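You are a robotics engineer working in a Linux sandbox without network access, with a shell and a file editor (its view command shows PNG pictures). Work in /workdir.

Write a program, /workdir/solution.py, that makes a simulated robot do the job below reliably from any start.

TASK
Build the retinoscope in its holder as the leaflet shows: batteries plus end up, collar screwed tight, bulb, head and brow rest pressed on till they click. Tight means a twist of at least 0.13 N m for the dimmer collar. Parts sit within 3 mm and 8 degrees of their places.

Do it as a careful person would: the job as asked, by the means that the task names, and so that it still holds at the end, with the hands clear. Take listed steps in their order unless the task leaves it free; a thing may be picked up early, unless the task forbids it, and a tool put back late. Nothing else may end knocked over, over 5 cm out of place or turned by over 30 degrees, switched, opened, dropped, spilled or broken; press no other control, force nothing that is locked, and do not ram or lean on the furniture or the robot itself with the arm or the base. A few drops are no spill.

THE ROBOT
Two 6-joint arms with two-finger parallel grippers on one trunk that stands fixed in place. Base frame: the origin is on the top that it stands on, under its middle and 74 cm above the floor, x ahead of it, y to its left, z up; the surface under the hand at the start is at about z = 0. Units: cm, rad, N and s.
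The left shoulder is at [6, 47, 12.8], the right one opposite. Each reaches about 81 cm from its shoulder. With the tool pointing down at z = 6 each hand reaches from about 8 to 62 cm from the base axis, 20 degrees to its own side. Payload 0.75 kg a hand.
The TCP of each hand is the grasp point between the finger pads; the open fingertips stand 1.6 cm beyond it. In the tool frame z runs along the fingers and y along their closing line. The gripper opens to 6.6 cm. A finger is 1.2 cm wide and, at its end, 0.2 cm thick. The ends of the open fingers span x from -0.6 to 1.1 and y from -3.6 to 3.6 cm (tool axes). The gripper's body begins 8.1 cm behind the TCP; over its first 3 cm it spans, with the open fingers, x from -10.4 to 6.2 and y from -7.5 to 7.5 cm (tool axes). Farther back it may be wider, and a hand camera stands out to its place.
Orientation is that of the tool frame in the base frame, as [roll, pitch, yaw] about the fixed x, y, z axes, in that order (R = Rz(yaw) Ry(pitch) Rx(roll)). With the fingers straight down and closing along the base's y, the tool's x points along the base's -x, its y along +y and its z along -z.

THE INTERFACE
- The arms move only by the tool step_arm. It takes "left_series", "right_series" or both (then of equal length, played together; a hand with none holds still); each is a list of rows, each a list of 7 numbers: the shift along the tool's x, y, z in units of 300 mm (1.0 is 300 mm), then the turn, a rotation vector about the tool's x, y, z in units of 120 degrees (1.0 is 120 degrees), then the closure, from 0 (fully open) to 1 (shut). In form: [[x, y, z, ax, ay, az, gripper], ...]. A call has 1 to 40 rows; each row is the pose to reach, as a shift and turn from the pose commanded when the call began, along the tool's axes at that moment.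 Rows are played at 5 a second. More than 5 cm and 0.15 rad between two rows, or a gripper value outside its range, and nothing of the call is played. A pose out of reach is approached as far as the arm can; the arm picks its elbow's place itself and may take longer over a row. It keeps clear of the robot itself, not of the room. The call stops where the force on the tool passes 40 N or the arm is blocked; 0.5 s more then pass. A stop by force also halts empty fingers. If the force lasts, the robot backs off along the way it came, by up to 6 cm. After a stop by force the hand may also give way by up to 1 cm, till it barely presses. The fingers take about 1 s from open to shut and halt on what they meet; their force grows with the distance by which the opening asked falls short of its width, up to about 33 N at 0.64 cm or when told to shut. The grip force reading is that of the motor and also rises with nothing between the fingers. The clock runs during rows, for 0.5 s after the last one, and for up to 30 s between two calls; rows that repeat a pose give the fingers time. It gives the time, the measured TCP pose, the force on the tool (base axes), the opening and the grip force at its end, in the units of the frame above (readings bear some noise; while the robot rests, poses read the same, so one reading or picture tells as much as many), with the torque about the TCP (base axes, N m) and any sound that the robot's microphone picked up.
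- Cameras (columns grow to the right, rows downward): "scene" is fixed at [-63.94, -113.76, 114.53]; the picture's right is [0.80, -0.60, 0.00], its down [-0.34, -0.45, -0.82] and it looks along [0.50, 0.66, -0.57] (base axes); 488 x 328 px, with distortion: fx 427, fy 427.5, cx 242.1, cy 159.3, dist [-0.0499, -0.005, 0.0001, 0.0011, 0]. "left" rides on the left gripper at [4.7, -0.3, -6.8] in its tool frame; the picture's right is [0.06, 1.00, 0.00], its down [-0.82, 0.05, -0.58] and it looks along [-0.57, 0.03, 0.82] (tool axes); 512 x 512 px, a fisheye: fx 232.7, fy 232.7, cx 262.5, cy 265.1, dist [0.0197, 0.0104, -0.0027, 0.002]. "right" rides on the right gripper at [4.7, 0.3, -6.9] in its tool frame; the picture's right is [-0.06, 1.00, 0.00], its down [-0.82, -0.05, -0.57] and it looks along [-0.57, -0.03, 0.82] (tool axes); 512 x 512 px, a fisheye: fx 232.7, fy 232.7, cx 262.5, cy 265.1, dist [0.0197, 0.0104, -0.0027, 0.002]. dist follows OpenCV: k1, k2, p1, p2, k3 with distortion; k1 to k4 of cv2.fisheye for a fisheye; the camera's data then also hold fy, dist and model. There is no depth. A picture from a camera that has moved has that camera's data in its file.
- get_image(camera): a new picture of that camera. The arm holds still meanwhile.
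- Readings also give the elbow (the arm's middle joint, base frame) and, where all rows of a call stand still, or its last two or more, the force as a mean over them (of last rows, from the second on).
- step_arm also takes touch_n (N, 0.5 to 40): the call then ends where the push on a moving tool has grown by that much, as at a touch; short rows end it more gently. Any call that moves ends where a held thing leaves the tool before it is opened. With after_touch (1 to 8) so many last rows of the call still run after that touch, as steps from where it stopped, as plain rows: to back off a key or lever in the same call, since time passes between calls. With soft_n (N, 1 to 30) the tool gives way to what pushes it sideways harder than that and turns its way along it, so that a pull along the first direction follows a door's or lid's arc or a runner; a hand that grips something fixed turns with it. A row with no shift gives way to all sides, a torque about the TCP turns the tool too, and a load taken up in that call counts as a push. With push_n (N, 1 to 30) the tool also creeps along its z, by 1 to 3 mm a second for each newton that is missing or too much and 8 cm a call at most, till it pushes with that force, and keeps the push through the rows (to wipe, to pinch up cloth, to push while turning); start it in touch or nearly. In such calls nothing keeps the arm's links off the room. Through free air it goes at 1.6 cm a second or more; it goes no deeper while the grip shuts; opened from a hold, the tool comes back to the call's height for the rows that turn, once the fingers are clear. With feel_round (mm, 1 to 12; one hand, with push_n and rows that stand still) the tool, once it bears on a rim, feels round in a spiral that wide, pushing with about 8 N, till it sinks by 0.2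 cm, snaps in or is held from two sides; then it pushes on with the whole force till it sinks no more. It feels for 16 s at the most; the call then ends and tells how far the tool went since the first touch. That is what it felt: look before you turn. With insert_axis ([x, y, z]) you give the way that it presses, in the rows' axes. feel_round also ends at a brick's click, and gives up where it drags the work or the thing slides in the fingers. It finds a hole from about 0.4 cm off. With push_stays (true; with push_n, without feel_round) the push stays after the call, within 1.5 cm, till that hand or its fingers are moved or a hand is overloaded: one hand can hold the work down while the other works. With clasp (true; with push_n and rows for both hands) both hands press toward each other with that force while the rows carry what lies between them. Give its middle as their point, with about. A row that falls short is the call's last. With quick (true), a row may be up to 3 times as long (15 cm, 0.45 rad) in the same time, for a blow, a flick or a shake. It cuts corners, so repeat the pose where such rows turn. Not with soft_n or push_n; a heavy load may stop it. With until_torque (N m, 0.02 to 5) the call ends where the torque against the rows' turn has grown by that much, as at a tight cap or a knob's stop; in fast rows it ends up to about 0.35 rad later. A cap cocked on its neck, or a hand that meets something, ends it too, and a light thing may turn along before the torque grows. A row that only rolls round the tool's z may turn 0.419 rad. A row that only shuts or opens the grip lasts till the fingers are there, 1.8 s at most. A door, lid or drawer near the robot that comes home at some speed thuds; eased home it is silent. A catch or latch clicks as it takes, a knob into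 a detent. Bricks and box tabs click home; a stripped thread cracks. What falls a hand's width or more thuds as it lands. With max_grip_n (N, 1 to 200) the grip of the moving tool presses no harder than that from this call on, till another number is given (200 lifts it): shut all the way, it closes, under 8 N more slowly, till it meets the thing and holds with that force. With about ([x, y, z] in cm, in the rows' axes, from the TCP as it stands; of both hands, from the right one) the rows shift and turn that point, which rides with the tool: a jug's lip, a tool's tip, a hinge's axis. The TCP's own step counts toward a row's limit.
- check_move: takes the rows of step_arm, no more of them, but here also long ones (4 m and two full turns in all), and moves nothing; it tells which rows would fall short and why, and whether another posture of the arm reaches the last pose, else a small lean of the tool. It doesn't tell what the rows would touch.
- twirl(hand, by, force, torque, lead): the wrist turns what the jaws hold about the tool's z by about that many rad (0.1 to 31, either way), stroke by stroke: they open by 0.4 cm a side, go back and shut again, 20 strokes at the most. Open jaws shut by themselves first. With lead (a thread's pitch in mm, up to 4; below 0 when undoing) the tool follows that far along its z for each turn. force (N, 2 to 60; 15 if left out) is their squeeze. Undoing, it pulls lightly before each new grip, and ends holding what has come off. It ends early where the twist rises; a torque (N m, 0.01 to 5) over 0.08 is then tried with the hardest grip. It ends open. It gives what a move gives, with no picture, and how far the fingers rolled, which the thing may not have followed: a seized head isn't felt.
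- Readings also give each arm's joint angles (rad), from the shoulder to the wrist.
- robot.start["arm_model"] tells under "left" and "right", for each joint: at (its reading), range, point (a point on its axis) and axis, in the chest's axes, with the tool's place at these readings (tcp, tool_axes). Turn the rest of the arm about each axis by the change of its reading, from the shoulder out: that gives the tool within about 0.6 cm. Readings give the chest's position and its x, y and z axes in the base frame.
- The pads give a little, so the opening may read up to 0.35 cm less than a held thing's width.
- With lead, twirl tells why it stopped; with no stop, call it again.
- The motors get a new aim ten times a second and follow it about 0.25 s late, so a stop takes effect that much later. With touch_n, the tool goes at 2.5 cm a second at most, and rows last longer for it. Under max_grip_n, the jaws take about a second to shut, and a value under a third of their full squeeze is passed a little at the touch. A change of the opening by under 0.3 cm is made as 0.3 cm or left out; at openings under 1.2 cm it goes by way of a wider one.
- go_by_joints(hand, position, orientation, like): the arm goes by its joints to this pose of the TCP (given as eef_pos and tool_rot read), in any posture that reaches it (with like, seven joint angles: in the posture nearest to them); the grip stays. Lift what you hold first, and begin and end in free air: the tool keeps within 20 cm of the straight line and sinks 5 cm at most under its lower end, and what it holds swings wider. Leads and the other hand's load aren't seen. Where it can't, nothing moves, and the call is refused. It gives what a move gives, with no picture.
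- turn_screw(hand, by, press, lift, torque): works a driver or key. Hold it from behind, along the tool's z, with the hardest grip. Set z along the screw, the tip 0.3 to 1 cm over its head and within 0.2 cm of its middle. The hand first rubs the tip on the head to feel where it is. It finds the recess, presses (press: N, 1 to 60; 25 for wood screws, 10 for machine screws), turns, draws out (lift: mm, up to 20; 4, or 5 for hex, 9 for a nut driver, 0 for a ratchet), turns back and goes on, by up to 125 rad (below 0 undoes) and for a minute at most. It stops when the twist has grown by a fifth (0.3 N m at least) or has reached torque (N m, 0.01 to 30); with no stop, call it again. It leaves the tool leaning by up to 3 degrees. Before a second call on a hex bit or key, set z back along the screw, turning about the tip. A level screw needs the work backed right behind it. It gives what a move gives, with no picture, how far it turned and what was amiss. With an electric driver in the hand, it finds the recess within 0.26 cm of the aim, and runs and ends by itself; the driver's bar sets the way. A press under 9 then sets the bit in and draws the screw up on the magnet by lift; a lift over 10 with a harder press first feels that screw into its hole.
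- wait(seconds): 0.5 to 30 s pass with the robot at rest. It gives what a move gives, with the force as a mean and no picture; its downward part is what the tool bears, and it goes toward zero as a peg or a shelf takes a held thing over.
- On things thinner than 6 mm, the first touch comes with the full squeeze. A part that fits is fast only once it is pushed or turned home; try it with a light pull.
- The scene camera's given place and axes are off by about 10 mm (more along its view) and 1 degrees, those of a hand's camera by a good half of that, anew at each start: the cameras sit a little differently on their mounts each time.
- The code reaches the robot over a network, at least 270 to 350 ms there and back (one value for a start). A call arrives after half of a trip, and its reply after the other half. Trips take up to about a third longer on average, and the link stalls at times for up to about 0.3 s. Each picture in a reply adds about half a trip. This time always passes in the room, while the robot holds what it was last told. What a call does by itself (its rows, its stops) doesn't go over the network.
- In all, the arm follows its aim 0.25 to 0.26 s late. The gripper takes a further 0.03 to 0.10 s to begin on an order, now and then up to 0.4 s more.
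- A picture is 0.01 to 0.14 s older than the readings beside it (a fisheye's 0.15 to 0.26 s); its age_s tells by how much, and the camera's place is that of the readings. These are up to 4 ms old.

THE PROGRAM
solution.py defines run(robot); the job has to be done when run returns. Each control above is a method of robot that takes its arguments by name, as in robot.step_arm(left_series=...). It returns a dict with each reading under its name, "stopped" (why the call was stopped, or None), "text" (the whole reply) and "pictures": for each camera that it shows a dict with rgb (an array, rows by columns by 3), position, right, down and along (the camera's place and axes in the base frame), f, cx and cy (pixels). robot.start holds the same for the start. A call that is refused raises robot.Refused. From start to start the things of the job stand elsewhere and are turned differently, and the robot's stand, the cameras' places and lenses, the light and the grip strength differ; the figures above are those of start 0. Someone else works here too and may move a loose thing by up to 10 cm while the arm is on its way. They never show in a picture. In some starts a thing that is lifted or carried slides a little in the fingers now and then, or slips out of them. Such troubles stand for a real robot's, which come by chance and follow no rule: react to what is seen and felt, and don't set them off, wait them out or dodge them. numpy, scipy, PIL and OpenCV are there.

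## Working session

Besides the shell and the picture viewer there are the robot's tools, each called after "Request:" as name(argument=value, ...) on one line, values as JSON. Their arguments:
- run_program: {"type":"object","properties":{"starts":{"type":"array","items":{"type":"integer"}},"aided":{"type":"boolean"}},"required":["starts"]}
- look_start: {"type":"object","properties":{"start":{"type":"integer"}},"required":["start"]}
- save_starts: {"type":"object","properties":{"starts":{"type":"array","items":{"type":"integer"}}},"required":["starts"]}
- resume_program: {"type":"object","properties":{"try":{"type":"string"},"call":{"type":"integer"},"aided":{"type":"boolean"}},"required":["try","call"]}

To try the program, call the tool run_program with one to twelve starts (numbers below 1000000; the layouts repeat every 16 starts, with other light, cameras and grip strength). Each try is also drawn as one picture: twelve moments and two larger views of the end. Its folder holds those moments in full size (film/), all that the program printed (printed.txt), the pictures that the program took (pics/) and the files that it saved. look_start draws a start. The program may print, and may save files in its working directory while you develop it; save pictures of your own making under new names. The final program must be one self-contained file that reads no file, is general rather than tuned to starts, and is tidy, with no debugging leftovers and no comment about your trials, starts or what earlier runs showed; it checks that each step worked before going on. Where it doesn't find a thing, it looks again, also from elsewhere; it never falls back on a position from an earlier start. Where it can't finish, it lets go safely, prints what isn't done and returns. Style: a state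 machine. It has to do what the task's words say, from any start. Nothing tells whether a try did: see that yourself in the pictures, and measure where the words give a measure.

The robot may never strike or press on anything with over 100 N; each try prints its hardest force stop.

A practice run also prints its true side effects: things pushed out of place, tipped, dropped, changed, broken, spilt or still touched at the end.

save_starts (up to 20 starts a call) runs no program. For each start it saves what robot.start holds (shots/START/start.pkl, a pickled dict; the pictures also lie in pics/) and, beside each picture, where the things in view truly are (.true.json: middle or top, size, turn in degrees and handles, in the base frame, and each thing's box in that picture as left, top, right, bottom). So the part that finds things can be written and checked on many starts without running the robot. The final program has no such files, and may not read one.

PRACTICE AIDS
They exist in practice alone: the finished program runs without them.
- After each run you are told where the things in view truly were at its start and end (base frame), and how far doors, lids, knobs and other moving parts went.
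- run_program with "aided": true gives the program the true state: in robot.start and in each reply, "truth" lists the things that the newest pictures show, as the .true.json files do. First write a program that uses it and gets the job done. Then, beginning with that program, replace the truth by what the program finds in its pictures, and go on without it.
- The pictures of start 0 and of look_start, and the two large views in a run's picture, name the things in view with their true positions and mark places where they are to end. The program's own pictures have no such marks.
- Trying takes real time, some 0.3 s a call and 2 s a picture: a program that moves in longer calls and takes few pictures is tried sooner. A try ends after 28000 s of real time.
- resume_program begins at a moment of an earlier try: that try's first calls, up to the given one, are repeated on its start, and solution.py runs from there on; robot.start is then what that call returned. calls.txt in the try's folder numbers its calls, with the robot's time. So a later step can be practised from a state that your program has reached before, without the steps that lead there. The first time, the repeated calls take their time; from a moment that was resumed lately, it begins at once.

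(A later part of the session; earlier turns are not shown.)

```bash
cd /workdir; cat src/ca_find.py
```

```text
# ---------------------------------------------------------------- finding things

# How a thing can rest, as turns about its x and y.
RESTS = {'board': [(0, 0)], 'holder': [(0, 0)], 'handle': [(0, 0), (0, 90), (180, 0)],
         'battery': [(0, 0), (90, 0), (180, 0)], 'sleeve': [(0, 0), (90, 0)],
         'collar': [(0, 0), (120, 0), (180, 0)], 'bulb': [(0, 0), (90, 0)],
         'head': [(0, 0), (92, 0), (-90, 0), (0, 90), (0, -90), (180, 0)], 'brow rest': [(0, 0), (90, 0), (-90, 0), (180, 0)]}
TWO_FACED = ('head', 'brow rest')
FOLDS = {'handle': 6, 'head': 1, 'brow rest': 1, 'board': 1, 'holder': 1}
TELLING = np.float32([0.65 if name in METALS else 1 for name in COLOURS])[:, None]
UPENDED = pose([0, 0, 3], about(EX, 180))      # the sleeve is alike at both ends
END_FOR_END = pose(R=about(EZ, 180))
GRID = 0.5
SPOTS = np.mgrid[-5:50:GRID, -38:38:GRID].transpose(1, 2, 0)


def spread(poses, points):
    return points @ np.swapaxes(poses[..., :3, :3], -1, -2) + poses[..., None, :3, 3]


def attitudes(kind):
    return [about(EX, rx) @ about(EY, ry) for rx, ry in RESTS[kind]]


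def twins(kind, T, steps=24, keyed=True):
    """The poses in which the part looks as it does at T; unless keyed, the handle counts as round."""
    count = FOLDS.get(kind, steps) if keyed or kind != 'handle' else steps
    poses = [T @ pose(R=about(EZ, 360 * k / count)) for k in range(count)]
    return np.array(poses + [P @ UPENDED for P in poses if kind == 'sleeve'])


def marks_of(scene):
    return [b for b in scene if b.kind in ('board', 'holder')]


def floor_at(points, marks):
    """The height of the table, the board or the holder's plate under the points."""
    floor = np.zeros(points.shape[:-1])
    for mark in marks:
        size = mark.solids[0].corners.max(0)
        over = (abs(carry(inv(mark.T), points)[..., :2]) < size[:2]).all(-1)
        floor = np.where(over, np.maximum(floor, size[2]), floor)
    return floor


def clearance(kind, poses, marks):
    """How far a thing at these poses is above what lies under it."""
    corners = spread(poses, Body(kind).corners[::2])
    return (corners[..., 2] - floor_at(corners, marks)).min(-1)


def laid_flat(kind, T, marks):
    """The pose next to T in which the thing rests flat on what is under it, if there is one."""
    ups = [P[2] for R in attitudes(kind) for P in twins(kind, pose(R=R), 72)[:, :3, :3]]
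    up = T[:3, :3] @ max(ups, key=lambda u: u @ T[2, :3])
    level = turned(T, swing(up, EZ), Body(kind, T).centre)
    height = clearance(kind, level, marks)
    return shifted(level, -height * EZ) if angle(up, EZ) < 9 and abs(height) < 0.4 else None


class Evidence:
    """At half size: what a view shows beyond the known scene, and which paints would explain it."""

    def __init__(self, view, scene):
        self.view, self.size = view, len(view.rgb) // 2
        pixels = 2.0 * np.mgrid[:self.size, :self.size].T + 0.5
        tone = tones(view.sample(view.rgb, pixels)).reshape(-1, 3)
        self.matches = np.array([match(tone, span, (0.15, 0.025, 0.03)) for span in SPANS])
        self.rays = view.rays(pixels).reshape(-1, 3)
        palm = Body('palm', view.tool, PALM[:1])
        self.depth, self.paint, _ = view.cast(self.rays, scene + view.blockers + [palm])
        hand = ((self.paint == PAINT['hand']) | ~view.inside(pixels, 10).ravel()).astype(np.uint8)
        self.depth[cv2.dilate(hand.reshape(self.size, -1), np.ones((7, 7), np.uint8)).ravel() > 0] = 0
        self.depth[self.paint == PAINT['room']] = 0
        self.matches[PAINT['table']] *= self.evenness(tone[:, 0])
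        self.weigh()

    def evenness(self, light):
        """How well each pixel's brightness agrees with that of the table around it; metal mirrors the table, but darker."""
        def blurred(values):
            return cv2.GaussianBlur(values.reshape(self.size, -1), (0, 0), 12).ravel()

        bare, even = self.matches[PAINT['table']] * (self.paint == PAINT['table']) * (self.depth > 0), 1.0
        for slack in (0.1, 0.25):
            level = blurred(bare * even * light) / (blurred(bare * even) + 1e-9)
            even = np.exp(-0.5 * (np.maximum(abs(light - level) - slack, 0) / 0.12) ** 2)
        return even

    def add(self, body):
        depth, paint, owner = self.view.cast(self.rays, [body])
        front = (owner == 0) & (depth < self.depth + 0.3)
        self.depth[front], self.paint[front] = depth[front], paint[front]
        self.weigh()

    def weigh(self):
        every = np.arange(len(self.paint))
        steps = (0, 1, -1, self.size, -self.size)
        explained = [self.matches[np.roll(self.paint, k), every] for k in steps]
        self.gains = TELLING * self.matches - np.max(explained + [0.65 * self.matches[PAINT['table']]], axis=0)

    def lookup(self, points):
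        """The pixel that shows each point, and whether nothing known hides it."""
        u, v = np.moveaxis(np.clip(self.view.project(points) / 2 + 0.25, 0, self.size - 1).astype(int), -1, 0)
        pixel = v * self.size + u
        return pixel, np.linalg.norm(points - self.view.centre, axis=-1) < self.depth[pixel] + 0.5


class Sighting(Body):
    """A thing as a search has placed it: the amount and share of its edges found, and how well its colours fill it."""

    found = share = fill = merit = 0.0

    def shows(self, blurry, sharp):
        """Whether the colours agree; the least fill is given for a thing with blurry edges and for one with sharp ones."""
        return self.fill > np.interp(self.share, (0.22, 0.28), (blurry, sharp)) or self.found * self.share > 15


class Search:
    """Looks for one kind of thing in the evidence of several views."""

    def __init__(self, kind, evidence, scene):
        self.kind, self.evidence, self.scene = kind, evidence, scene
        self.marks = marks_of(scene)
        self.body, self.flat = Body(kind, pose()), kind in ('board', 'holder')
        self.rng = np.random.default_rng(1)
        triangles = np.concatenate([s.triangles for s in self.body.solids])
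        normals = np.concatenate([s.normals[s.faces] for s in self.body.solids])
        paints = np.concatenate([s.paints[s.faces] for s in self.body.solids])
        areas = np.linalg.norm(cross(triangles[:, 1] - triangles[:, 0], triangles[:, 2] - triangles[:, 0]), axis=1) / 2
        picks = self.rng.permutation(np.searchsorted(np.cumsum(areas), (np.arange(900) + 0.5) / 900 * areas.sum()))
        points = (self.rng.dirichlet(np.ones(3), 900)[:, :, None] * triangles[picks]).sum(1)
        outer = self.body.distance(points + 0.002 * normals[picks]) > 0
        self.points, self.normals, self.paints = points[outer], normals[picks][outer], paints[picks][outer]
        self.area = areas.sum() * outer.mean()

    def scores(self, poses, count=900):
        """The gain in explained pixels for each pose, and how many pixels it would cover."""
        points, normals, paints = self.points[:count], self.normals[:count], self.paints[:count]
        world, turned_normals = spread(poses, points), normals @ np.swapaxes(poses[:, :3, :3], 1, 2)
        total = np.zeros((2, len(poses)))
        for e in self.evidence:
            to = e.view.centre - world
            facing = np.einsum('...i,...i', to, turned_normals)
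            row, column = np.nonzero(facing > 0)
            pixel, seen = e.lookup(world[row, column])
            size = seen * facing[row, column] / np.maximum(np.linalg.norm(to[row, column], axis=-1), 12) ** 3
            total += [np.bincount(row, w, len(poses)) for w in (size * e.gains[paints[column], pixel], size)]
        return total * self.area / len(points) * self.evidence[0].view.f[0] ** 2

    def votes(self):
        """For each spot of the table, how much more the air above it looks like this thing than that around it."""
        size = np.ptp(self.body.corners, axis=0)
        heights = [1.0] if self.flat else np.arange(0.4 * size.min(), min(size.max(), 6) + 0.8, 0.8)
        points = np.array([np.dstack([SPOTS, np.full(SPOTS.shape[:2], z)]) for z in heights])
        total, count = 0.0, 0.7
        for e in self.evidence:
            pixel, seen = e.lookup(points)
            total, count = total + seen * e.gains[np.unique(self.paints)].max(0)[pixel], count + seen
        here, around = (np.array([cv2.GaussianBlur(level, (0, 0), reach / GRID) for level in total / count])
                        for reach in (0.25 * np.median(size), self.body.radius))
        return (here - np.maximum(around, 0) * (not self.flat)).max(0)

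    def settle(self, rotations, middles):
        """Poses with these rotations and middles, kept from sinking into the floor or floating far above it."""
        poses = np.tile(np.eye(4), (len(rotations), 1, 1))
        poses[:, :3, :3], poses[:, :3, 3] = rotations, middles - rotations @ self.body.middle
        height = clearance(self.kind, poses, [] if self.flat else self.marks)
        poses[:, 2, 3] += (0 if self.flat else np.clip(height, -0.1, 0.5)) - height
        return poses

    def climb(self, poses, rounds, count, tilt=0.1):
        """Move each pose to a better one nearby, by random steps that get smaller."""
        for scale in np.geomspace(1, 0.2, rounds):
            noise = scale * self.rng.normal(size=(len(poses), 12, 6))
            noise[:, 0] = 0
            noise[:, 1:] *= self.rng.random((len(poses), 11, 6)) < 0.6
            turns = Rotation.from_rotvec((noise[..., 3:] * [tilt * (not self.flat), tilt * (not self.flat), 0.2]).reshape(-1, 3)).as_matrix()
            middles = spread(poses, self.body.middle[None]) + noise[..., :3] * (0.25 + 0.08 * self.body.radius)
            tries = self.settle(turns @ np.repeat(poses[:, :3, :3], 12, 0), middles.reshape(-1, 3))
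            gains = self.scores(tries, count)[0].reshape(-1, 12)
            poses = tries[12 * np.arange(len(poses)) + gains.argmax(1)]
        return poses

    def distinct(self, poses, limit, count):
        """The best poses, without near copies."""
        chosen = []
        for T in poses[np.argsort(-self.scores(poses, count)[0])]:
            if all(not self.alike(T, other) for other in chosen):
                chosen.append(T)
                if len(chosen) == limit:
                    break
        return np.array(chosen)

    def alike(self, A, B):
        columns = [0, 2] if FOLDS.get(self.kind) == 1 else [2]
        return (np.linalg.norm(carry(A, self.body.middle) - carry(B, self.body.middle)) < 0.3 * self.body.radius
                and (A[:3, columns] * B[:3, columns]).sum(0).min() > 0.94)

    def rough(self, near=None):
        """For a few places, best first, the pose that the colours speak for most; the first place is one close to near."""
        def away(point):
            return np.linalg.norm(SPOTS - point[:2], axis=-1)

        votes = self.votes() - 0.2 * (abs(SPOTS[..., 0] - 21) > 21)
        for radius in [99] * 8 if near is None else [3] + [14] * 5:
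            merits = votes if near is None else np.where(away(near) < radius, votes, -1)
            around = away(SPOTS.reshape(-1, 2)[merits.argmax()])
            odds = (np.exp((merits - merits.max()) / 0.1) * (around < self.body.radius + 1)).ravel()
            spots = SPOTS.reshape(-1, 2)[self.rng.choice(len(odds), 1200, p=odds / odds.sum())]
            rests = np.array(attitudes(self.kind))[self.rng.integers(len(RESTS[self.kind]), size=len(spots))]
            yaws = Rotation.from_rotvec(self.rng.uniform(0, 2 * np.pi, (len(spots), 1)) * EZ).as_matrix()
            poses = self.settle(yaws @ rests, np.c_[spots, np.full(len(spots), -9.0)])
            poses = self.climb(self.distinct(poses, 20, 70), 5, 120)
            T = self.distinct(self.climb(self.distinct(poses, 6, 300), 6, 350), 1, 900)[0]
            yield T
            votes[np.minimum(away(carry(T, self.body.middle)), around + 1) < min(self.body.radius + 0.5, 3)] = -1

    def rivals(self, T):
        """Poses at the place of T in each way of resting, and those that differ from them in details only."""
        middle, poses = carry(T, self.body.middle), [T]
        for R in attitudes(self.kind):
            yaws = range(0, 360, 20) if abs(R[2, 2]) < 0.9 or self.kind in FOLDS else [0]
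            tries = self.settle(np.array([about(EZ, yaw) @ R for yaw in yaws]), middle * [1, 1, -1])
            poses += list(self.climb(self.distinct(tries, 2, 200), 5, 200, tilt=0.03))
        gains = self.scores(np.array(poses))[0]
        poses = self.distinct(np.array(poses)[gains >= gains.max() - 0.45 * abs(gains.max())], 7, 900)
        flips = {'head': [about(EZ, 180)], 'brow rest': [about(EZ, 180)], 'handle': [about(EY, 180)], 'bulb': [about(EY, 180)]}
        poses = list(poses) + [turned(poses[0], poses[0][:3, :3] @ R @ poses[0][:3, :3].T, carry(poses[0], self.body.middle))
                               for R in flips.get(self.kind, [])]
        return self.distinct(np.array(poses), 9, 900)

    def sharpen(self, T):
        """Fit the edges from T on; where the thing then lies flat, lay it exactly so."""
        body, views = Sighting(self.kind, T), [e.view for e in self.evidence]
        views = sorted(views, key=lambda v: -Edges(v, body, self.scene + [body] + v.blockers).weights.sum())[:4]
        scene = self.scene + [body]
        body.found, body.share = support(fit(views, [body], scene, [loose([body], 0.35, 7)], (6, 3, 2)))
        level = laid_flat(self.kind, body.T, self.marks)
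        if level is not None:
            free, body.T = body.T, level
            flat = support(fit(views, [body], scene, [loose([body], (0.2, 0.2, 0.1), (0.1, 0.1, 5))], (4, 3, 2)))
            if flat[0] > 0.93 * body.found:
                body.found, body.share = flat
                body.T = shifted(body.T, (level[2, 3] - body.T[2, 3]) * EZ)
            else:
                body.T = free
        gain, pixels = self.scores(body.T[None])[:, 0]
        sunk = max(-clearance(self.kind, body.T, self.marks) - 0.2, 0)
        body.fill, body.merit = gain / (pixels + 50), body.found * body.share * np.exp(-1.5 * sunk) + gain / 100
        if self.kind == 'handle':
            body.merit += 0.15 * turn_foot(body, views, scene)
        return body

    def jostled(self, body):
        """Fit again from poses close by, since a fit may stick on a highlight or a shadow."""
        for k in range(40):
            if body.share > 0.45 - 0.003 * k:
                break
            T = shifted(turned(body.T, turn(self.rng.normal(0, 0.09, 3)), body.centre), self.rng.normal(0, 0.3, 3))
            body = max(body, self.sharpen(T), key=lambda b: b.merit)
        return body

    def best(self, expected=None):
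        """The thing as the views show it best, anywhere or around the pose at which it is expected."""
        self.tried = [] if expected is None else [self.sharpen(expected)]
        for place in self.rough(None if expected is None else carry(expected, self.body.middle)):
            self.tried += [self.sharpen(T) for T in self.rivals(place)]
            best = max(self.tried, key=lambda b: b.merit)
            if best.share > 0.36 and best.fill > 0.15 and best.found > 20:
                break
        return best if expected is None else self.jostled(best)


def tab_sides(T):
    """The brow rest's pose, and those in which its tab is on another of its long sides."""
    return [T @ turned(pose(), about(EX, x), 1.2 * EZ) for x in (0, 90, 180, 270)]


class Patch:
    """The pixels of a view around the brow rest, to be compared with a shaded drawing of it."""

    def __init__(self, view, part, scene):
        distance = np.linalg.norm(part.centre - view.centre)
        half = 3.6 * view.f[0] / distance
        grid = np.mgrid[-half:half:0.5, -half:half:0.5].T + view.project(part.centre)
        self.view, self.shape, self.rays = view, grid.shape[:2], view.rays(grid).reshape(-1, 3)
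        self.depth, paint, _ = view.cast(self.rays, scene + view.blockers)
        self.on_head = (paint == PAINT['black']) & (self.depth < distance + 8)
        around = Body('around', part.T, [Solid(softened(5.4, 2.9, 1.0, 1.0, -0.25, 2.65, 0.9), 'grey', spacing=9)])
        self.keep = (view.inside(grid) & (view.cast(self.rays, [around])[2] == 0).reshape(self.shape))[::2, ::2]
        colours = view.sample(view.rgb, grid) + 5.0
        self.seen = colours[::2, ::2][self.keep]
        outlines = [Body(part.kind, T) for T in tab_sides(part.T) + [part.T @ END_FOR_END]]
        self.behind = self.filled_in((colours / 150) ** GAMMA, self.on_head | (view.cast(self.rays, outlines)[2] >= 0))

    def filled_in(self, light, hidden):
        """The light of the background, carried on from nearby to where it is hidden."""
        clear = cv2.distanceTransform(np.uint8(~hidden).reshape(self.shape), cv2.DIST_L2, 3) > 5
        known = np.float32(np.dstack([light, clear]) * clear[..., None])
        known += sum(cv2.GaussianBlur(known, (0, 0), reach) * 0.01 ** k for k, reach in enumerate((2, 4, 10, 30), 1))
        return (known[..., :3] / (known[..., 3:] + 1e-20)).reshape(-1, 3)

    def misses(self, part, blur):
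        """What is left of each pixel's colour, once the light on each surface is chosen to fit."""
        depth, paint, owner = self.view.cast(self.rays, [part])
        own = (owner == 0) & (depth < self.depth + 0.1)
        points = self.view.centre + self.rays * np.where(own, depth, np.minimum(self.depth, 99))[:, None]
        normals = unit(cross(*np.gradient(points.reshape(*self.shape, 3), axis=(0, 1)))).reshape(-1, 3)
        local = abs(carry(inv(part.T), points) - [0, 0, 1.2])
        shade = np.exp(-np.linalg.norm(np.maximum(local - [1.9, 0.4, 0.4], 0), axis=1))[:, None]
        shadow = np.c_[shade ** [1, 3], shade * unit(points - part.centre)[:, :2]] * self.behind[:, 1:2]
        albedo = own * np.where(paint == PAINT['steel'], 1.3, 1)
        terms = np.c_[albedo[:, None] * np.c_[own, normals, normals[:, 2:] ** [2, 3]], ~own & self.on_head,
                      (~own & ~self.on_head)[:, None] * np.c_[self.behind, shadow]]
        terms = cv2.GaussianBlur(np.float32(terms).reshape(*self.shape, -1), (0, 0), blur)[::2, ::2][self.keep]
        weighted = terms * (150 / self.seen.mean(1, keepdims=True)) ** GAMMA
        light = np.linalg.solve(weighted.T @ terms + 0.01 * np.eye(terms.shape[1]), weighted.T @ (self.seen / 150) ** GAMMA)
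        return (150 * np.maximum(terms @ light, 0) ** (1 / GAMMA) - self.seen) / 20


class Drawing:
    """Compares poses of the brow rest, which have nearly one outline, by how like the views its drawing is."""

    def __init__(self, part, views, scene):
        self.part, self.marks = part, marks_of(scene)
        self.patches = [Patch(view, part, scene) for view in views]

    def misses(self, T, blur):
        return np.vstack([patch.misses(Body(self.part.kind, T), blur) for patch in self.patches])

    def polished(self, T, blur=2.3):
        """What is left to miss next to T, how the ends look (1 as drawn, -1 exchanged), and the pose and blur there."""
        def moved(d):
            return shifted(turned(T, turn(0.035 * d[3:6]), carry(T, 1.2 * EZ)), 0.05 * d[:3]), np.clip(blur + 0.3 * d[6], 1.3, 3.5)

        drawn, exchanged = self.misses(T, blur), self.misses(T @ END_FOR_END, blur)
        J = np.array([self.misses(*moved(d)) - self.misses(*moved(-d)) for d in np.eye(7)] + [drawn - exchanged]) / 2
        left = miss = (drawn + exchanged) / 2
        for _ in range(4):
            weighted = (J / (1 + (left ** 2).sum(1, keepdims=True))).reshape(8, -1)
            step = -np.linalg.solve(weighted @ J.reshape(8, -1).T + np.eye(8), weighted @ miss.ravel())
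            left = miss + np.tensordot(step, J, 1)
        sunk = max(-clearance(self.part.kind, moved(step)[0], self.marks) - 0.15, 0)
        return np.log1p((left ** 2).sum(1)).sum() + 1500 * sunk, step[7], moved(step)

    def find_tab(self):
        """The pose with the tab on the side where it is."""
        guesses = [(T,) for T in tab_sides(self.part.T)]
        for count in (4, 4, 2):
            guesses = [guess for _, _, guess in sorted((self.polished(*guess) for guess in guesses[:count]), key=lambda p: p[0])]
        flat = laid_flat(self.part.kind, guesses[0][0], self.marks)
        return guesses[0][0] if flat is None else flat


def end_lead(rest, view, scene):
    """Above 0 if the brow rest's rounder end shows where it is believed to be."""
    drawing = Drawing(rest, [view], scene)
    return drawing.polished(*drawing.polished(rest.T)[2])[1] / 2


def bearing(part, eye):
    """The direction from the part to the eye, in the part's axes."""
    return unit(eye - part.centre) @ part.T[:3, :3]


def lens_lead(head, view, scene):
    """Above 0 if the bright ring on the face that the view shows is as large as it should be on that side."""
    cosine = bearing(head, view.centre)[1]
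    side, light = np.sign(cosine), []
    for radius in (0.43, 0.93):
        points = on_face(layer(circle(radius), 0), 1.25 * side, 4.9) + 0.1 * block(range(-2, 3), (0,), range(-2, 3))[:, None]
        pixels = view.project(carry(head.T, points))
        light.append(np.percentile(view.sample(view.rgb, pixels)[..., 0], 30, axis=1).max() + 12)
    seen = view.inside(pixels[12]) & (view.cast(view.rays(pixels[12]), [head] + scene + view.blockers)[2] == 0)
    return side * np.log(light[0] / light[1]) if abs(cosine) > 0.45 and seen.mean() > 0.8 else 0.0


def turn_foot(handle, views, scene):
    """Turn the handle about its axis till the edges of its six-sided foot match the views; tells how clear that is."""
    foot, start, yaws = handle.solids[0], handle.T, np.arange(-30, 30, 2.0)
    ledge = (foot.points[:, 2] > 2.09) * np.where(np.hypot(*foot.points[:, :2].T) > 1.68, 1, -1)
    totals = np.zeros(len(yaws))
    for (k, yaw), view in itertools.product(enumerate(yaws), views):
        handle.T = start @ pose(R=about(EZ, yaw))
        front = (foot.normals @ carry(inv(handle.T), view.centre) > foot.offsets)[foot.sides].any(1)
        points = carry(handle.T, foot.points)
        pixels = view.project(points)
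        along = view.project(carry(handle.T, foot.points + foot.tangents * foot.lengths[:, None])) - pixels
        depth, _, owner = view.cast(view.rays(pixels), scene + view.blockers)
        seen = front & view.inside(pixels) & ((depth > np.linalg.norm(points - view.centre, axis=1) - 0.08) | (owner < 0))
        sides = view.sample(view.rgb, pixels + np.array([-0.9, 0.9])[:, None, None] * unit(along)[:, ::-1] * [1, -1])
        contrast = np.linalg.norm(sides[0] - sides[1], axis=1)
        totals[k] += (seen * (1 + ledge) * np.linalg.norm(along, axis=1)) @ (contrast / (contrast + 15) - 0.3)
    totals = (np.roll(totals, 1) + 2 * totals + np.roll(totals, -1)) / 4
    before, best, after = totals[np.arange(-1, 2) + totals.argmax() - len(yaws) * (totals.argmax() > 0)]
    handle.T = start @ pose(R=about(EZ, yaws[totals.argmax()] + (after - before) / (2 * best - before - after + 1e-9)))
    return best - np.median(totals)


def label_side(holder, views):
    """How much brighter the holder's plate is along its front, where the label belongs, than along its back."""
    strip = np.mgrid[-3:3:0.1, 3.7:4.8:0.1, 1.05:1.06].reshape(3, -1).T
    total = 0.0
    for view in views:
        light = []
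        for side in (-1, 1):
            points = carry(holder.T, strip * [1, side, 1])
            pixels = view.project(points)
            seen = view.inside(pixels) & (view.cast(view.rays(pixels), [holder] + view.blockers)[1] == PAINT['teal'])
            if seen.mean() > 0.6:
                grey = view.sample(view.rgb, pixels[seen][None])[0].min(-1)
                light.append(np.log(np.percentile(grey, 90) / np.percentile(grey, 20)))
        total += np.clip(light[0] - light[1], -0.5, 0.5) if len(light) == 2 else 0
    return total


def find_leaflet(views):
    """The leaflet's stand, from the outline along which the table's colour ends at its foot."""
    bare, count = 0.0, 0.5
    for evidence in (Evidence(view, []) for view in views):
        pixel, seen = evidence.lookup(np.dstack([SPOTS, 0 * SPOTS[..., 0]]))
        bare, count = bare + seen * (evidence.matches[PAINT['table']][pixel] - 0.5), count + seen
    band = np.mgrid[-2.75:3:0.5, -24.5:25:1.0].reshape(2, -1).T
    signs = np.where((band[:, 0] > 0) & (abs(band[:, 1]) < 21), -1, 1)
    places, best = np.mgrid[36:50:GRID, -14:14.1:1.0].reshape(2, -1).T, (-np.inf,)
    for yaw in np.arange(-27, 28, 1.5):
        cells = np.round((places[:, None] + band @ about(EZ, yaw)[:2, :2].T - SPOTS[0, 0]) / GRID).astype(int)
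        totals = np.pad(bare / count, ((0, 40), (0, 40)))[cells[..., 0], cells[..., 1]] @ signs
        best = max(best, (totals.max(), yaw, *places[totals.argmax()]))
    return Body('leaflet', pose([*best[2:], 0], about(EZ, best[1])))
```

```bash
cd /workdir; cat src/c_sight.py
```

```text
# ---------------------------------------------------------------- sight

GAMMA = 2.2


def tones(rgb):
    logs = np.log(np.maximum(rgb, 0) + 12)
    return np.stack([np.log((rgb.mean(-1) + 12) / 162), logs[..., 0] - logs[..., 1], logs[..., 2] - logs[..., 1]], -1)


def match(tone, spans, slack):
    """From 0 to 1, how well tones lie within a paint's spans."""
    beyond = np.maximum(np.maximum(spans[..., 0] - tone, tone - spans[..., 1]), 0) / np.float32(slack)
    return np.exp(-0.5 * (beyond * beyond).sum(-1))


class View:
    """A picture of a hand's fisheye and the pose T of that camera."""

    def __init__(self, picture, hues=0):
        self.picture = picture
        self.f = np.array([picture['f'], picture['fy']], float)
        self.c = np.array([picture['cx'], picture['cy']], float)
        self.k = np.array(picture['dist'], float)
        axes = Rotation.from_matrix(np.array([picture['right'], picture['down'], picture['along']]).T)
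        self.read = pose(picture['position'], axes.as_matrix())
        self.T = self.read.copy()
        self.rgb = cv2.GaussianBlur(picture['rgb'].astype(np.float32) ** GAMMA, (0, 0), 0.7) ** (1 / GAMMA)
        self.angles = np.linspace(0, 1.7, 1000)
        self.radii = self.bend(self.angles)
        self.blockers = []
        self.balance(hues)

    def balance(self, earlier):
        """Scale the colours so that the table, whose hue is the commonest in this view and earlier ones, is a middle grey."""
        spots = np.mgrid[0:36:0.7, -36:36:0.7, 0:1].reshape(3, -1).T
        pixels = self.project(spots)
        colours = self.sample(self.rgb, np.vstack([self.c, pixels[self.inside(pixels)]])[None])[0]
        tone = tones(colours)
        lit = tone[:, 0] > -0.9
        self.hues = earlier + np.histogram2d(*tone[lit, 1:].T, 100, [(-0.505, 0.495)] * 2)[0]
        commonest = np.unravel_index(cv2.GaussianBlur(self.hues, (0, 0), 1.5).argmax(), self.hues.shape)
        plain = lit & (np.linalg.norm(tone[:, 1:] - (np.array(commonest) / 100 - 0.5), axis=1) < 0.05)
        if plain.sum() > 30:
            self.rgb *= 150 / np.median(colours[plain], axis=0)
        else:
            self.rgb /= np.exp(np.array([commonest[0], 50, commonest[1]], np.float32) / 100 - 0.5)

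    def bend(self, a):
        b = a * a
        return a * (1 + b * (self.k[0] + b * (self.k[1] + b * (self.k[2] + b * self.k[3]))))

    def lens(self, X):
        r = np.hypot(X[..., 0], X[..., 1]) + 1e-9
        return self.c + self.f * X[..., :2] * (self.bend(np.minimum(np.arctan2(r, X[..., 2]), 1.7)) / r)[..., None]

    def project(self, points):
        return self.lens((points - self.T[:3, 3]) @ self.T[:3, :3])

    def rays(self, pixels):
        m = (pixels - self.c) / self.f
        r = np.linalg.norm(m, axis=-1) + 1e-9
        a = np.interp(r, self.radii, self.angles)
        return np.concatenate([m * (np.sin(a) / r)[..., None], np.cos(a)[..., None]], -1) @ self.T[:3, :3].T

    @property
    def centre(self):
        return self.T[:3, 3]

    def faces(self, body):
        to = body.centre - self.centre
        return to @ self.T[:3, 2] > 0.4 * np.linalg.norm(to) - body.radius

    def inside(self, pixels, margin=6):
        size = np.array(self.rgb.shape[1::-1])
        return ((pixels > margin) & (pixels < size - 1 - margin)).all(-1) & \
            (np.linalg.norm(pixels - size / 2, axis=-1) < 0.5 * size[0] - margin)

    def sample(self, image, pixels):
        grid = pixels.astype(np.float32).reshape(-1, pixels.shape[-2], 2)
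        return cv2.remap(image, grid, None, cv2.INTER_LINEAR, borderMode=cv2.BORDER_REPLICATE).reshape(
            pixels.shape[:-1] + image.shape[2:])

    def cast(self, rays, bodies):
        """Depth, paint and the index of the body that each ray meets first."""
        eye = self.T[:3, 3]
        depth = eye[2] / np.maximum(-rays[:, 2], 1e-6)
        spot = eye + rays * depth[:, None]
        paint = np.where((spot[:, 0] > -4) & (spot[:, 0] < 55) & (abs(spot[:, 1]) < 38), PAINT['table'], PAINT['room'])
        owner = np.full(len(rays), -1)
        for i, body in enumerate(bodies):
            to = body.centre - eye
            near = np.flatnonzero((rays @ to) ** 2 > to @ to - body.radius ** 2)
            if len(near):
                local_eye, local = carry(inv(body.T), eye), rays[near] @ body.T[:3, :3]
                for solid in body.solids:
                    hit, t, colour = solid.cast(local_eye, local)
                    front = t < depth[near[hit]] + 0.5 * (owner[near[hit]] < 0) * t
                    hit = near[hit[front]]
                    depth[hit], paint[hit], owner[hit] = t[front], colour[front], i
        return depth, paint, owner


class Edges:
    """The edges of one body that a view should show, and where it does show them."""

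    def __init__(self, view, body, scene):
        self.view, self.body = view, body
        eye = view.T[:3, 3]
        local_eye = carry(inv(body.T), eye)
        picks = [(s, s.outline(local_eye) & s.exact) for s in body.solids]
        points, tangents, lengths = (np.concatenate([getattr(s, name)[keep] for s, keep in picks])
                                     for name in ('points', 'tangents', 'lengths'))
        pixels = view.project(carry(body.T, points))
        along = (view.project(carry(body.T, points + 0.01 * tangents)) - pixels) * 100
        normals = unit(along)[:, ::-1] * [1, -1]
        keep = view.inside(pixels)
        points, pixels, normals = points[keep], pixels[keep], normals[keep]
        weights = np.minimum(np.linalg.norm(along, axis=1) * lengths / 5, 1.5)[keep]
        rays = view.rays(pixels + np.array([0, -1.0, 1.0, -3.5, 3.5])[:, None, None] * normals)
        depth, paint, owner = (a.reshape(5, -1) for a in view.cast(rays.reshape(-1, 3), scene))
        distance = np.linalg.norm(carry(body.T, points) - eye, axis=1)
        keep = (depth[0] > distance - 0.08) | (owner[0] < 0)
        keep &= (paint[1] != paint[2]) & (owner[1:3] == scene.index(body)).any(0)
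        if body.kind != 'finger':
            keep &= ((paint != PAINT['hand']) | (depth > distance + 0.5) & ~DARK[paint[1:3]].all(0)).all(0)
        self.points, self.pixels, self.normals = points[keep], pixels[keep], normals[keep]
        self.paints, self.weights = paint[1:3, keep], weights[keep]
        self.own = owner[1:3, keep] == scene.index(body)
        self.found = self.trust = None

    def profiles(self, reach):
        """Offsets along the normals, and how well each looks like the edge that is wanted."""
        offsets = np.arange(-reach - 3, reach + 3.1, 0.5)
        line = self.pixels[:, None] + offsets[None, :, None] * self.normals[:, None]
        side = self.normals[:, None, ::-1] * [1.2, -1.2]
        colours = sum(self.view.sample(self.view.rgb, line + k * side) for k in (-1, 0, 1)) / 3
        light = (colours / 150) ** GAMMA
        slope = np.linalg.norm(light[:, 7:-5] - light[:, 5:-7], axis=-1)
        contrast = np.linalg.norm(colours[:, 7:-5] - colours[:, 5:-7], axis=-1)
        tone, look = tones(colours), 1.0
        for paints, own, part in zip(self.paints, self.own, (tone[:, 1:-11], tone[:, 11:-1])):
            floor = np.where(own, 0.05, 0.3)[:, None]
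            look = look * (floor + (1 - floor) * match(part, SPANS[paints][:, None], (0.3, 0.08, 0.09)))
        return offsets[6:-6], slope, look * contrast / (contrast + 12)

    def search(self, reach, slide=False):
        """Pick the best edge on each normal; with slide, first shift them all together."""
        if not len(self.points):
            self.found, self.trust = self.pixels, self.weights
            return
        offsets, slope, strength = self.profiles(reach)
        expected, spread = np.zeros(len(slope)), reach / 2
        if slide:
            shifts = np.mgrid[-reach:reach + 1, -reach:reach + 1].reshape(2, -1).T
            shifts = shifts[np.linalg.norm(shifts, axis=1) <= reach]
            index = np.round((shifts @ self.normals.T + reach) * 2).astype(int)
            total = strength[np.arange(len(slope)), index] @ self.weights
            total *= 1 - 0.15 * (np.linalg.norm(shifts, axis=1) / reach) ** 2
            expected, spread = self.normals @ shifts[total.argmax()], max(2.0, reach / 4)
        peaks = (slope[:, 1:-1] >= slope[:, :-2]) & (slope[:, 1:-1] > slope[:, 2:])
        merit = peaks * strength[:, 1:-1] * np.exp(-0.5 * ((offsets[1:-1] - expected[:, None]) / spread) ** 2)
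        rows, best = np.arange(len(slope)), merit.argmax(1) + 1
        a, b, c = slope[rows, best - 1], slope[rows, best], slope[rows, best + 1]
        offset = offsets[best] + 0.25 * np.clip((c - a) / np.maximum(2 * b - a - c, 1e-6), -1, 1)
        self.found = self.pixels + offset[:, None] * self.normals
        self.trust = strength[rows, best] * (merit.max(1) > 0)

    def misses(self):
        return ((self.view.project(carry(self.body.T, self.points)) - self.found) * self.normals).sum(1)

    def linearise(self):
        """The points, their misses in pixels, and how these grow with a shift of the points."""
        world = carry(self.body.T, self.points)
        pixels = self.view.project(world + 1e-3 * np.eye(4, 3)[:, None])
        misses = ((pixels - self.found) * self.normals).sum(-1)
        return world, misses[3], (misses[:3] - misses[3]).T * 1e3

    def agreement(self):
        """The amount of edge that was found in place, and the amount that was looked for."""
        return (self.weights * self.trust * np.exp(-0.5 * (self.misses() / 0.9) ** 2)).sum(), self.weights.sum()


class Belief:
    """Unknowns that a fit may change, how uncertain they are, and how they move bodies and views."""

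    def __init__(self, doubt):
        self.doubt, self.firmness = doubt, np.linalg.inv(doubt)
        self.moved, self.links = np.zeros(len(doubt)), {}

    def link(self, things, point, basis):
        """The unknowns shift these things and turn them about point, as basis tells."""
        self.links.update({thing: (np.array(point, float), basis) for thing in things})
        return self

    def step(self, d):
        for thing, (point, basis) in self.links.items():
            motion = basis @ d
            thing.T = shifted(turned(thing.T, turn(motion[3:]), point), motion[:3])
            point += motion[:3]
        self.moved += d


def loose(things, shift, tilt, point=None):
    """The belief that these things may be off as one, by about so many cm and degrees."""
    spread = np.r_[np.broadcast_to(shift, 3), np.radians(np.broadcast_to(tilt, 3))]
    return Belief(np.diag(spread ** 2)).link(things, things[0].centre if point is None else point, np.eye(6))


def fit(views, bodies, scene, beliefs, reaches=(8, 4, 2)):
    """Change the beliefs till the bodies' edges lie on those in the views."""
    ends = np.cumsum([len(b.moved) for b in beliefs])
    slots = [slice(end - len(b.moved), end) for end, b in zip(ends, beliefs)]
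    pairs = []
    for view in views:
        for body in bodies + view.blockers:
            links = [(s, sign, *b.links[thing]) for s, b in zip(slots, beliefs) for thing, sign in ((body, 1), (view, -1))
                     if thing in b.links and not (body in b.links and view in b.links and b.links[body][1] is b.links[view][1])]
            if links and view.faces(body):
                pairs.append((view, body, links))
    for reach in reaches:
        groups = [(Edges(view, body, scene + view.blockers), links) for view, body, links in pairs]
        groups = [(g, links) for g, links in groups if len(g.points) > 2]
        for g, _ in groups:
            g.search(reach, slide=reach > 4)
        for tolerance in (reach, reach / 2, max(reach / 4, 0.7), max(reach / 5, 0.5)):
            H, pull = np.zeros((ends[-1], ends[-1])), np.zeros(ends[-1])
            for s, b in zip(slots, beliefs):
                H[s, s], pull[s] = b.firmness, b.firmness @ b.moved
            for g, links in groups:
                world, miss, slope = g.linearise()
                w = g.weights * g.trust / (1 + (miss / tolerance) ** 2) / (1 + tolerance ** 2 / 4)
                terms = [(s, sign * np.c_[slope, cross(world - point, slope)] @ basis) for s, sign, point, basis in links]
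                for s, J in terms:
                    pull[s] += J.T @ (w * miss)
                    for s2, J2 in terms:
                        H[s, s2] += J.T @ (w[:, None] * J2)
            doubt = np.linalg.inv(H)
            for s, b in zip(slots, beliefs):
                b.step(-doubt[s] @ pull)
                b.doubt = doubt[s, s]
    return [g for g, _ in groups]


def promise(view, body, scene, reach=3):
    """How much of the body's outline the view shows near its place, less a share of what it does not show."""
    edges = Edges(view, body, scene + view.blockers)
    if not len(edges.points):
        return 0.0
    offsets, _, strength = edges.profiles(reach)
    return ((strength * np.exp(-0.5 * (offsets / reach) ** 2)).max(1) - 0.2) @ edges.weights


def support(groups):
    """The amount of edge that a fit found in place, and its share of what was looked for."""
    found, wanted = np.sum([g.agreement() for g in groups] + [(0, 1e-6)], axis=0)
    return found, found / wanted


def fingers_at(T, width):
    return [Body('finger', T @ pose([0, side * width / 2, 0]), solids) for side, solids in FINGERS.items()]


def find_mount(shots, nominal):
    """Where a hand's camera truly sits in its tool frame, from the outlines of the fingertips."""
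    aloft, views, tries = pose([500, 0, 100]), [View(shot.picture) for shot in shots], []
    for x, y, z in np.vstack([np.zeros(3), block((-0.7, 0.7), (-0.3, 0.3), (-0.8, 0.8))]):
        for view, shot in zip(views, shots):
            view.T, view.blockers = aloft @ shifted(nominal, [x, y, z]), fingers_at(aloft, shot.width)
        groups = fit(views, [], [], [loose(views, 0.7, 0.45)], (24, 12, 6, 4, 3, 2))
        tries.append((support(groups)[0], inv(aloft) @ views[0].T))
    return max(tries, key=lambda t: t[0])[1]
```

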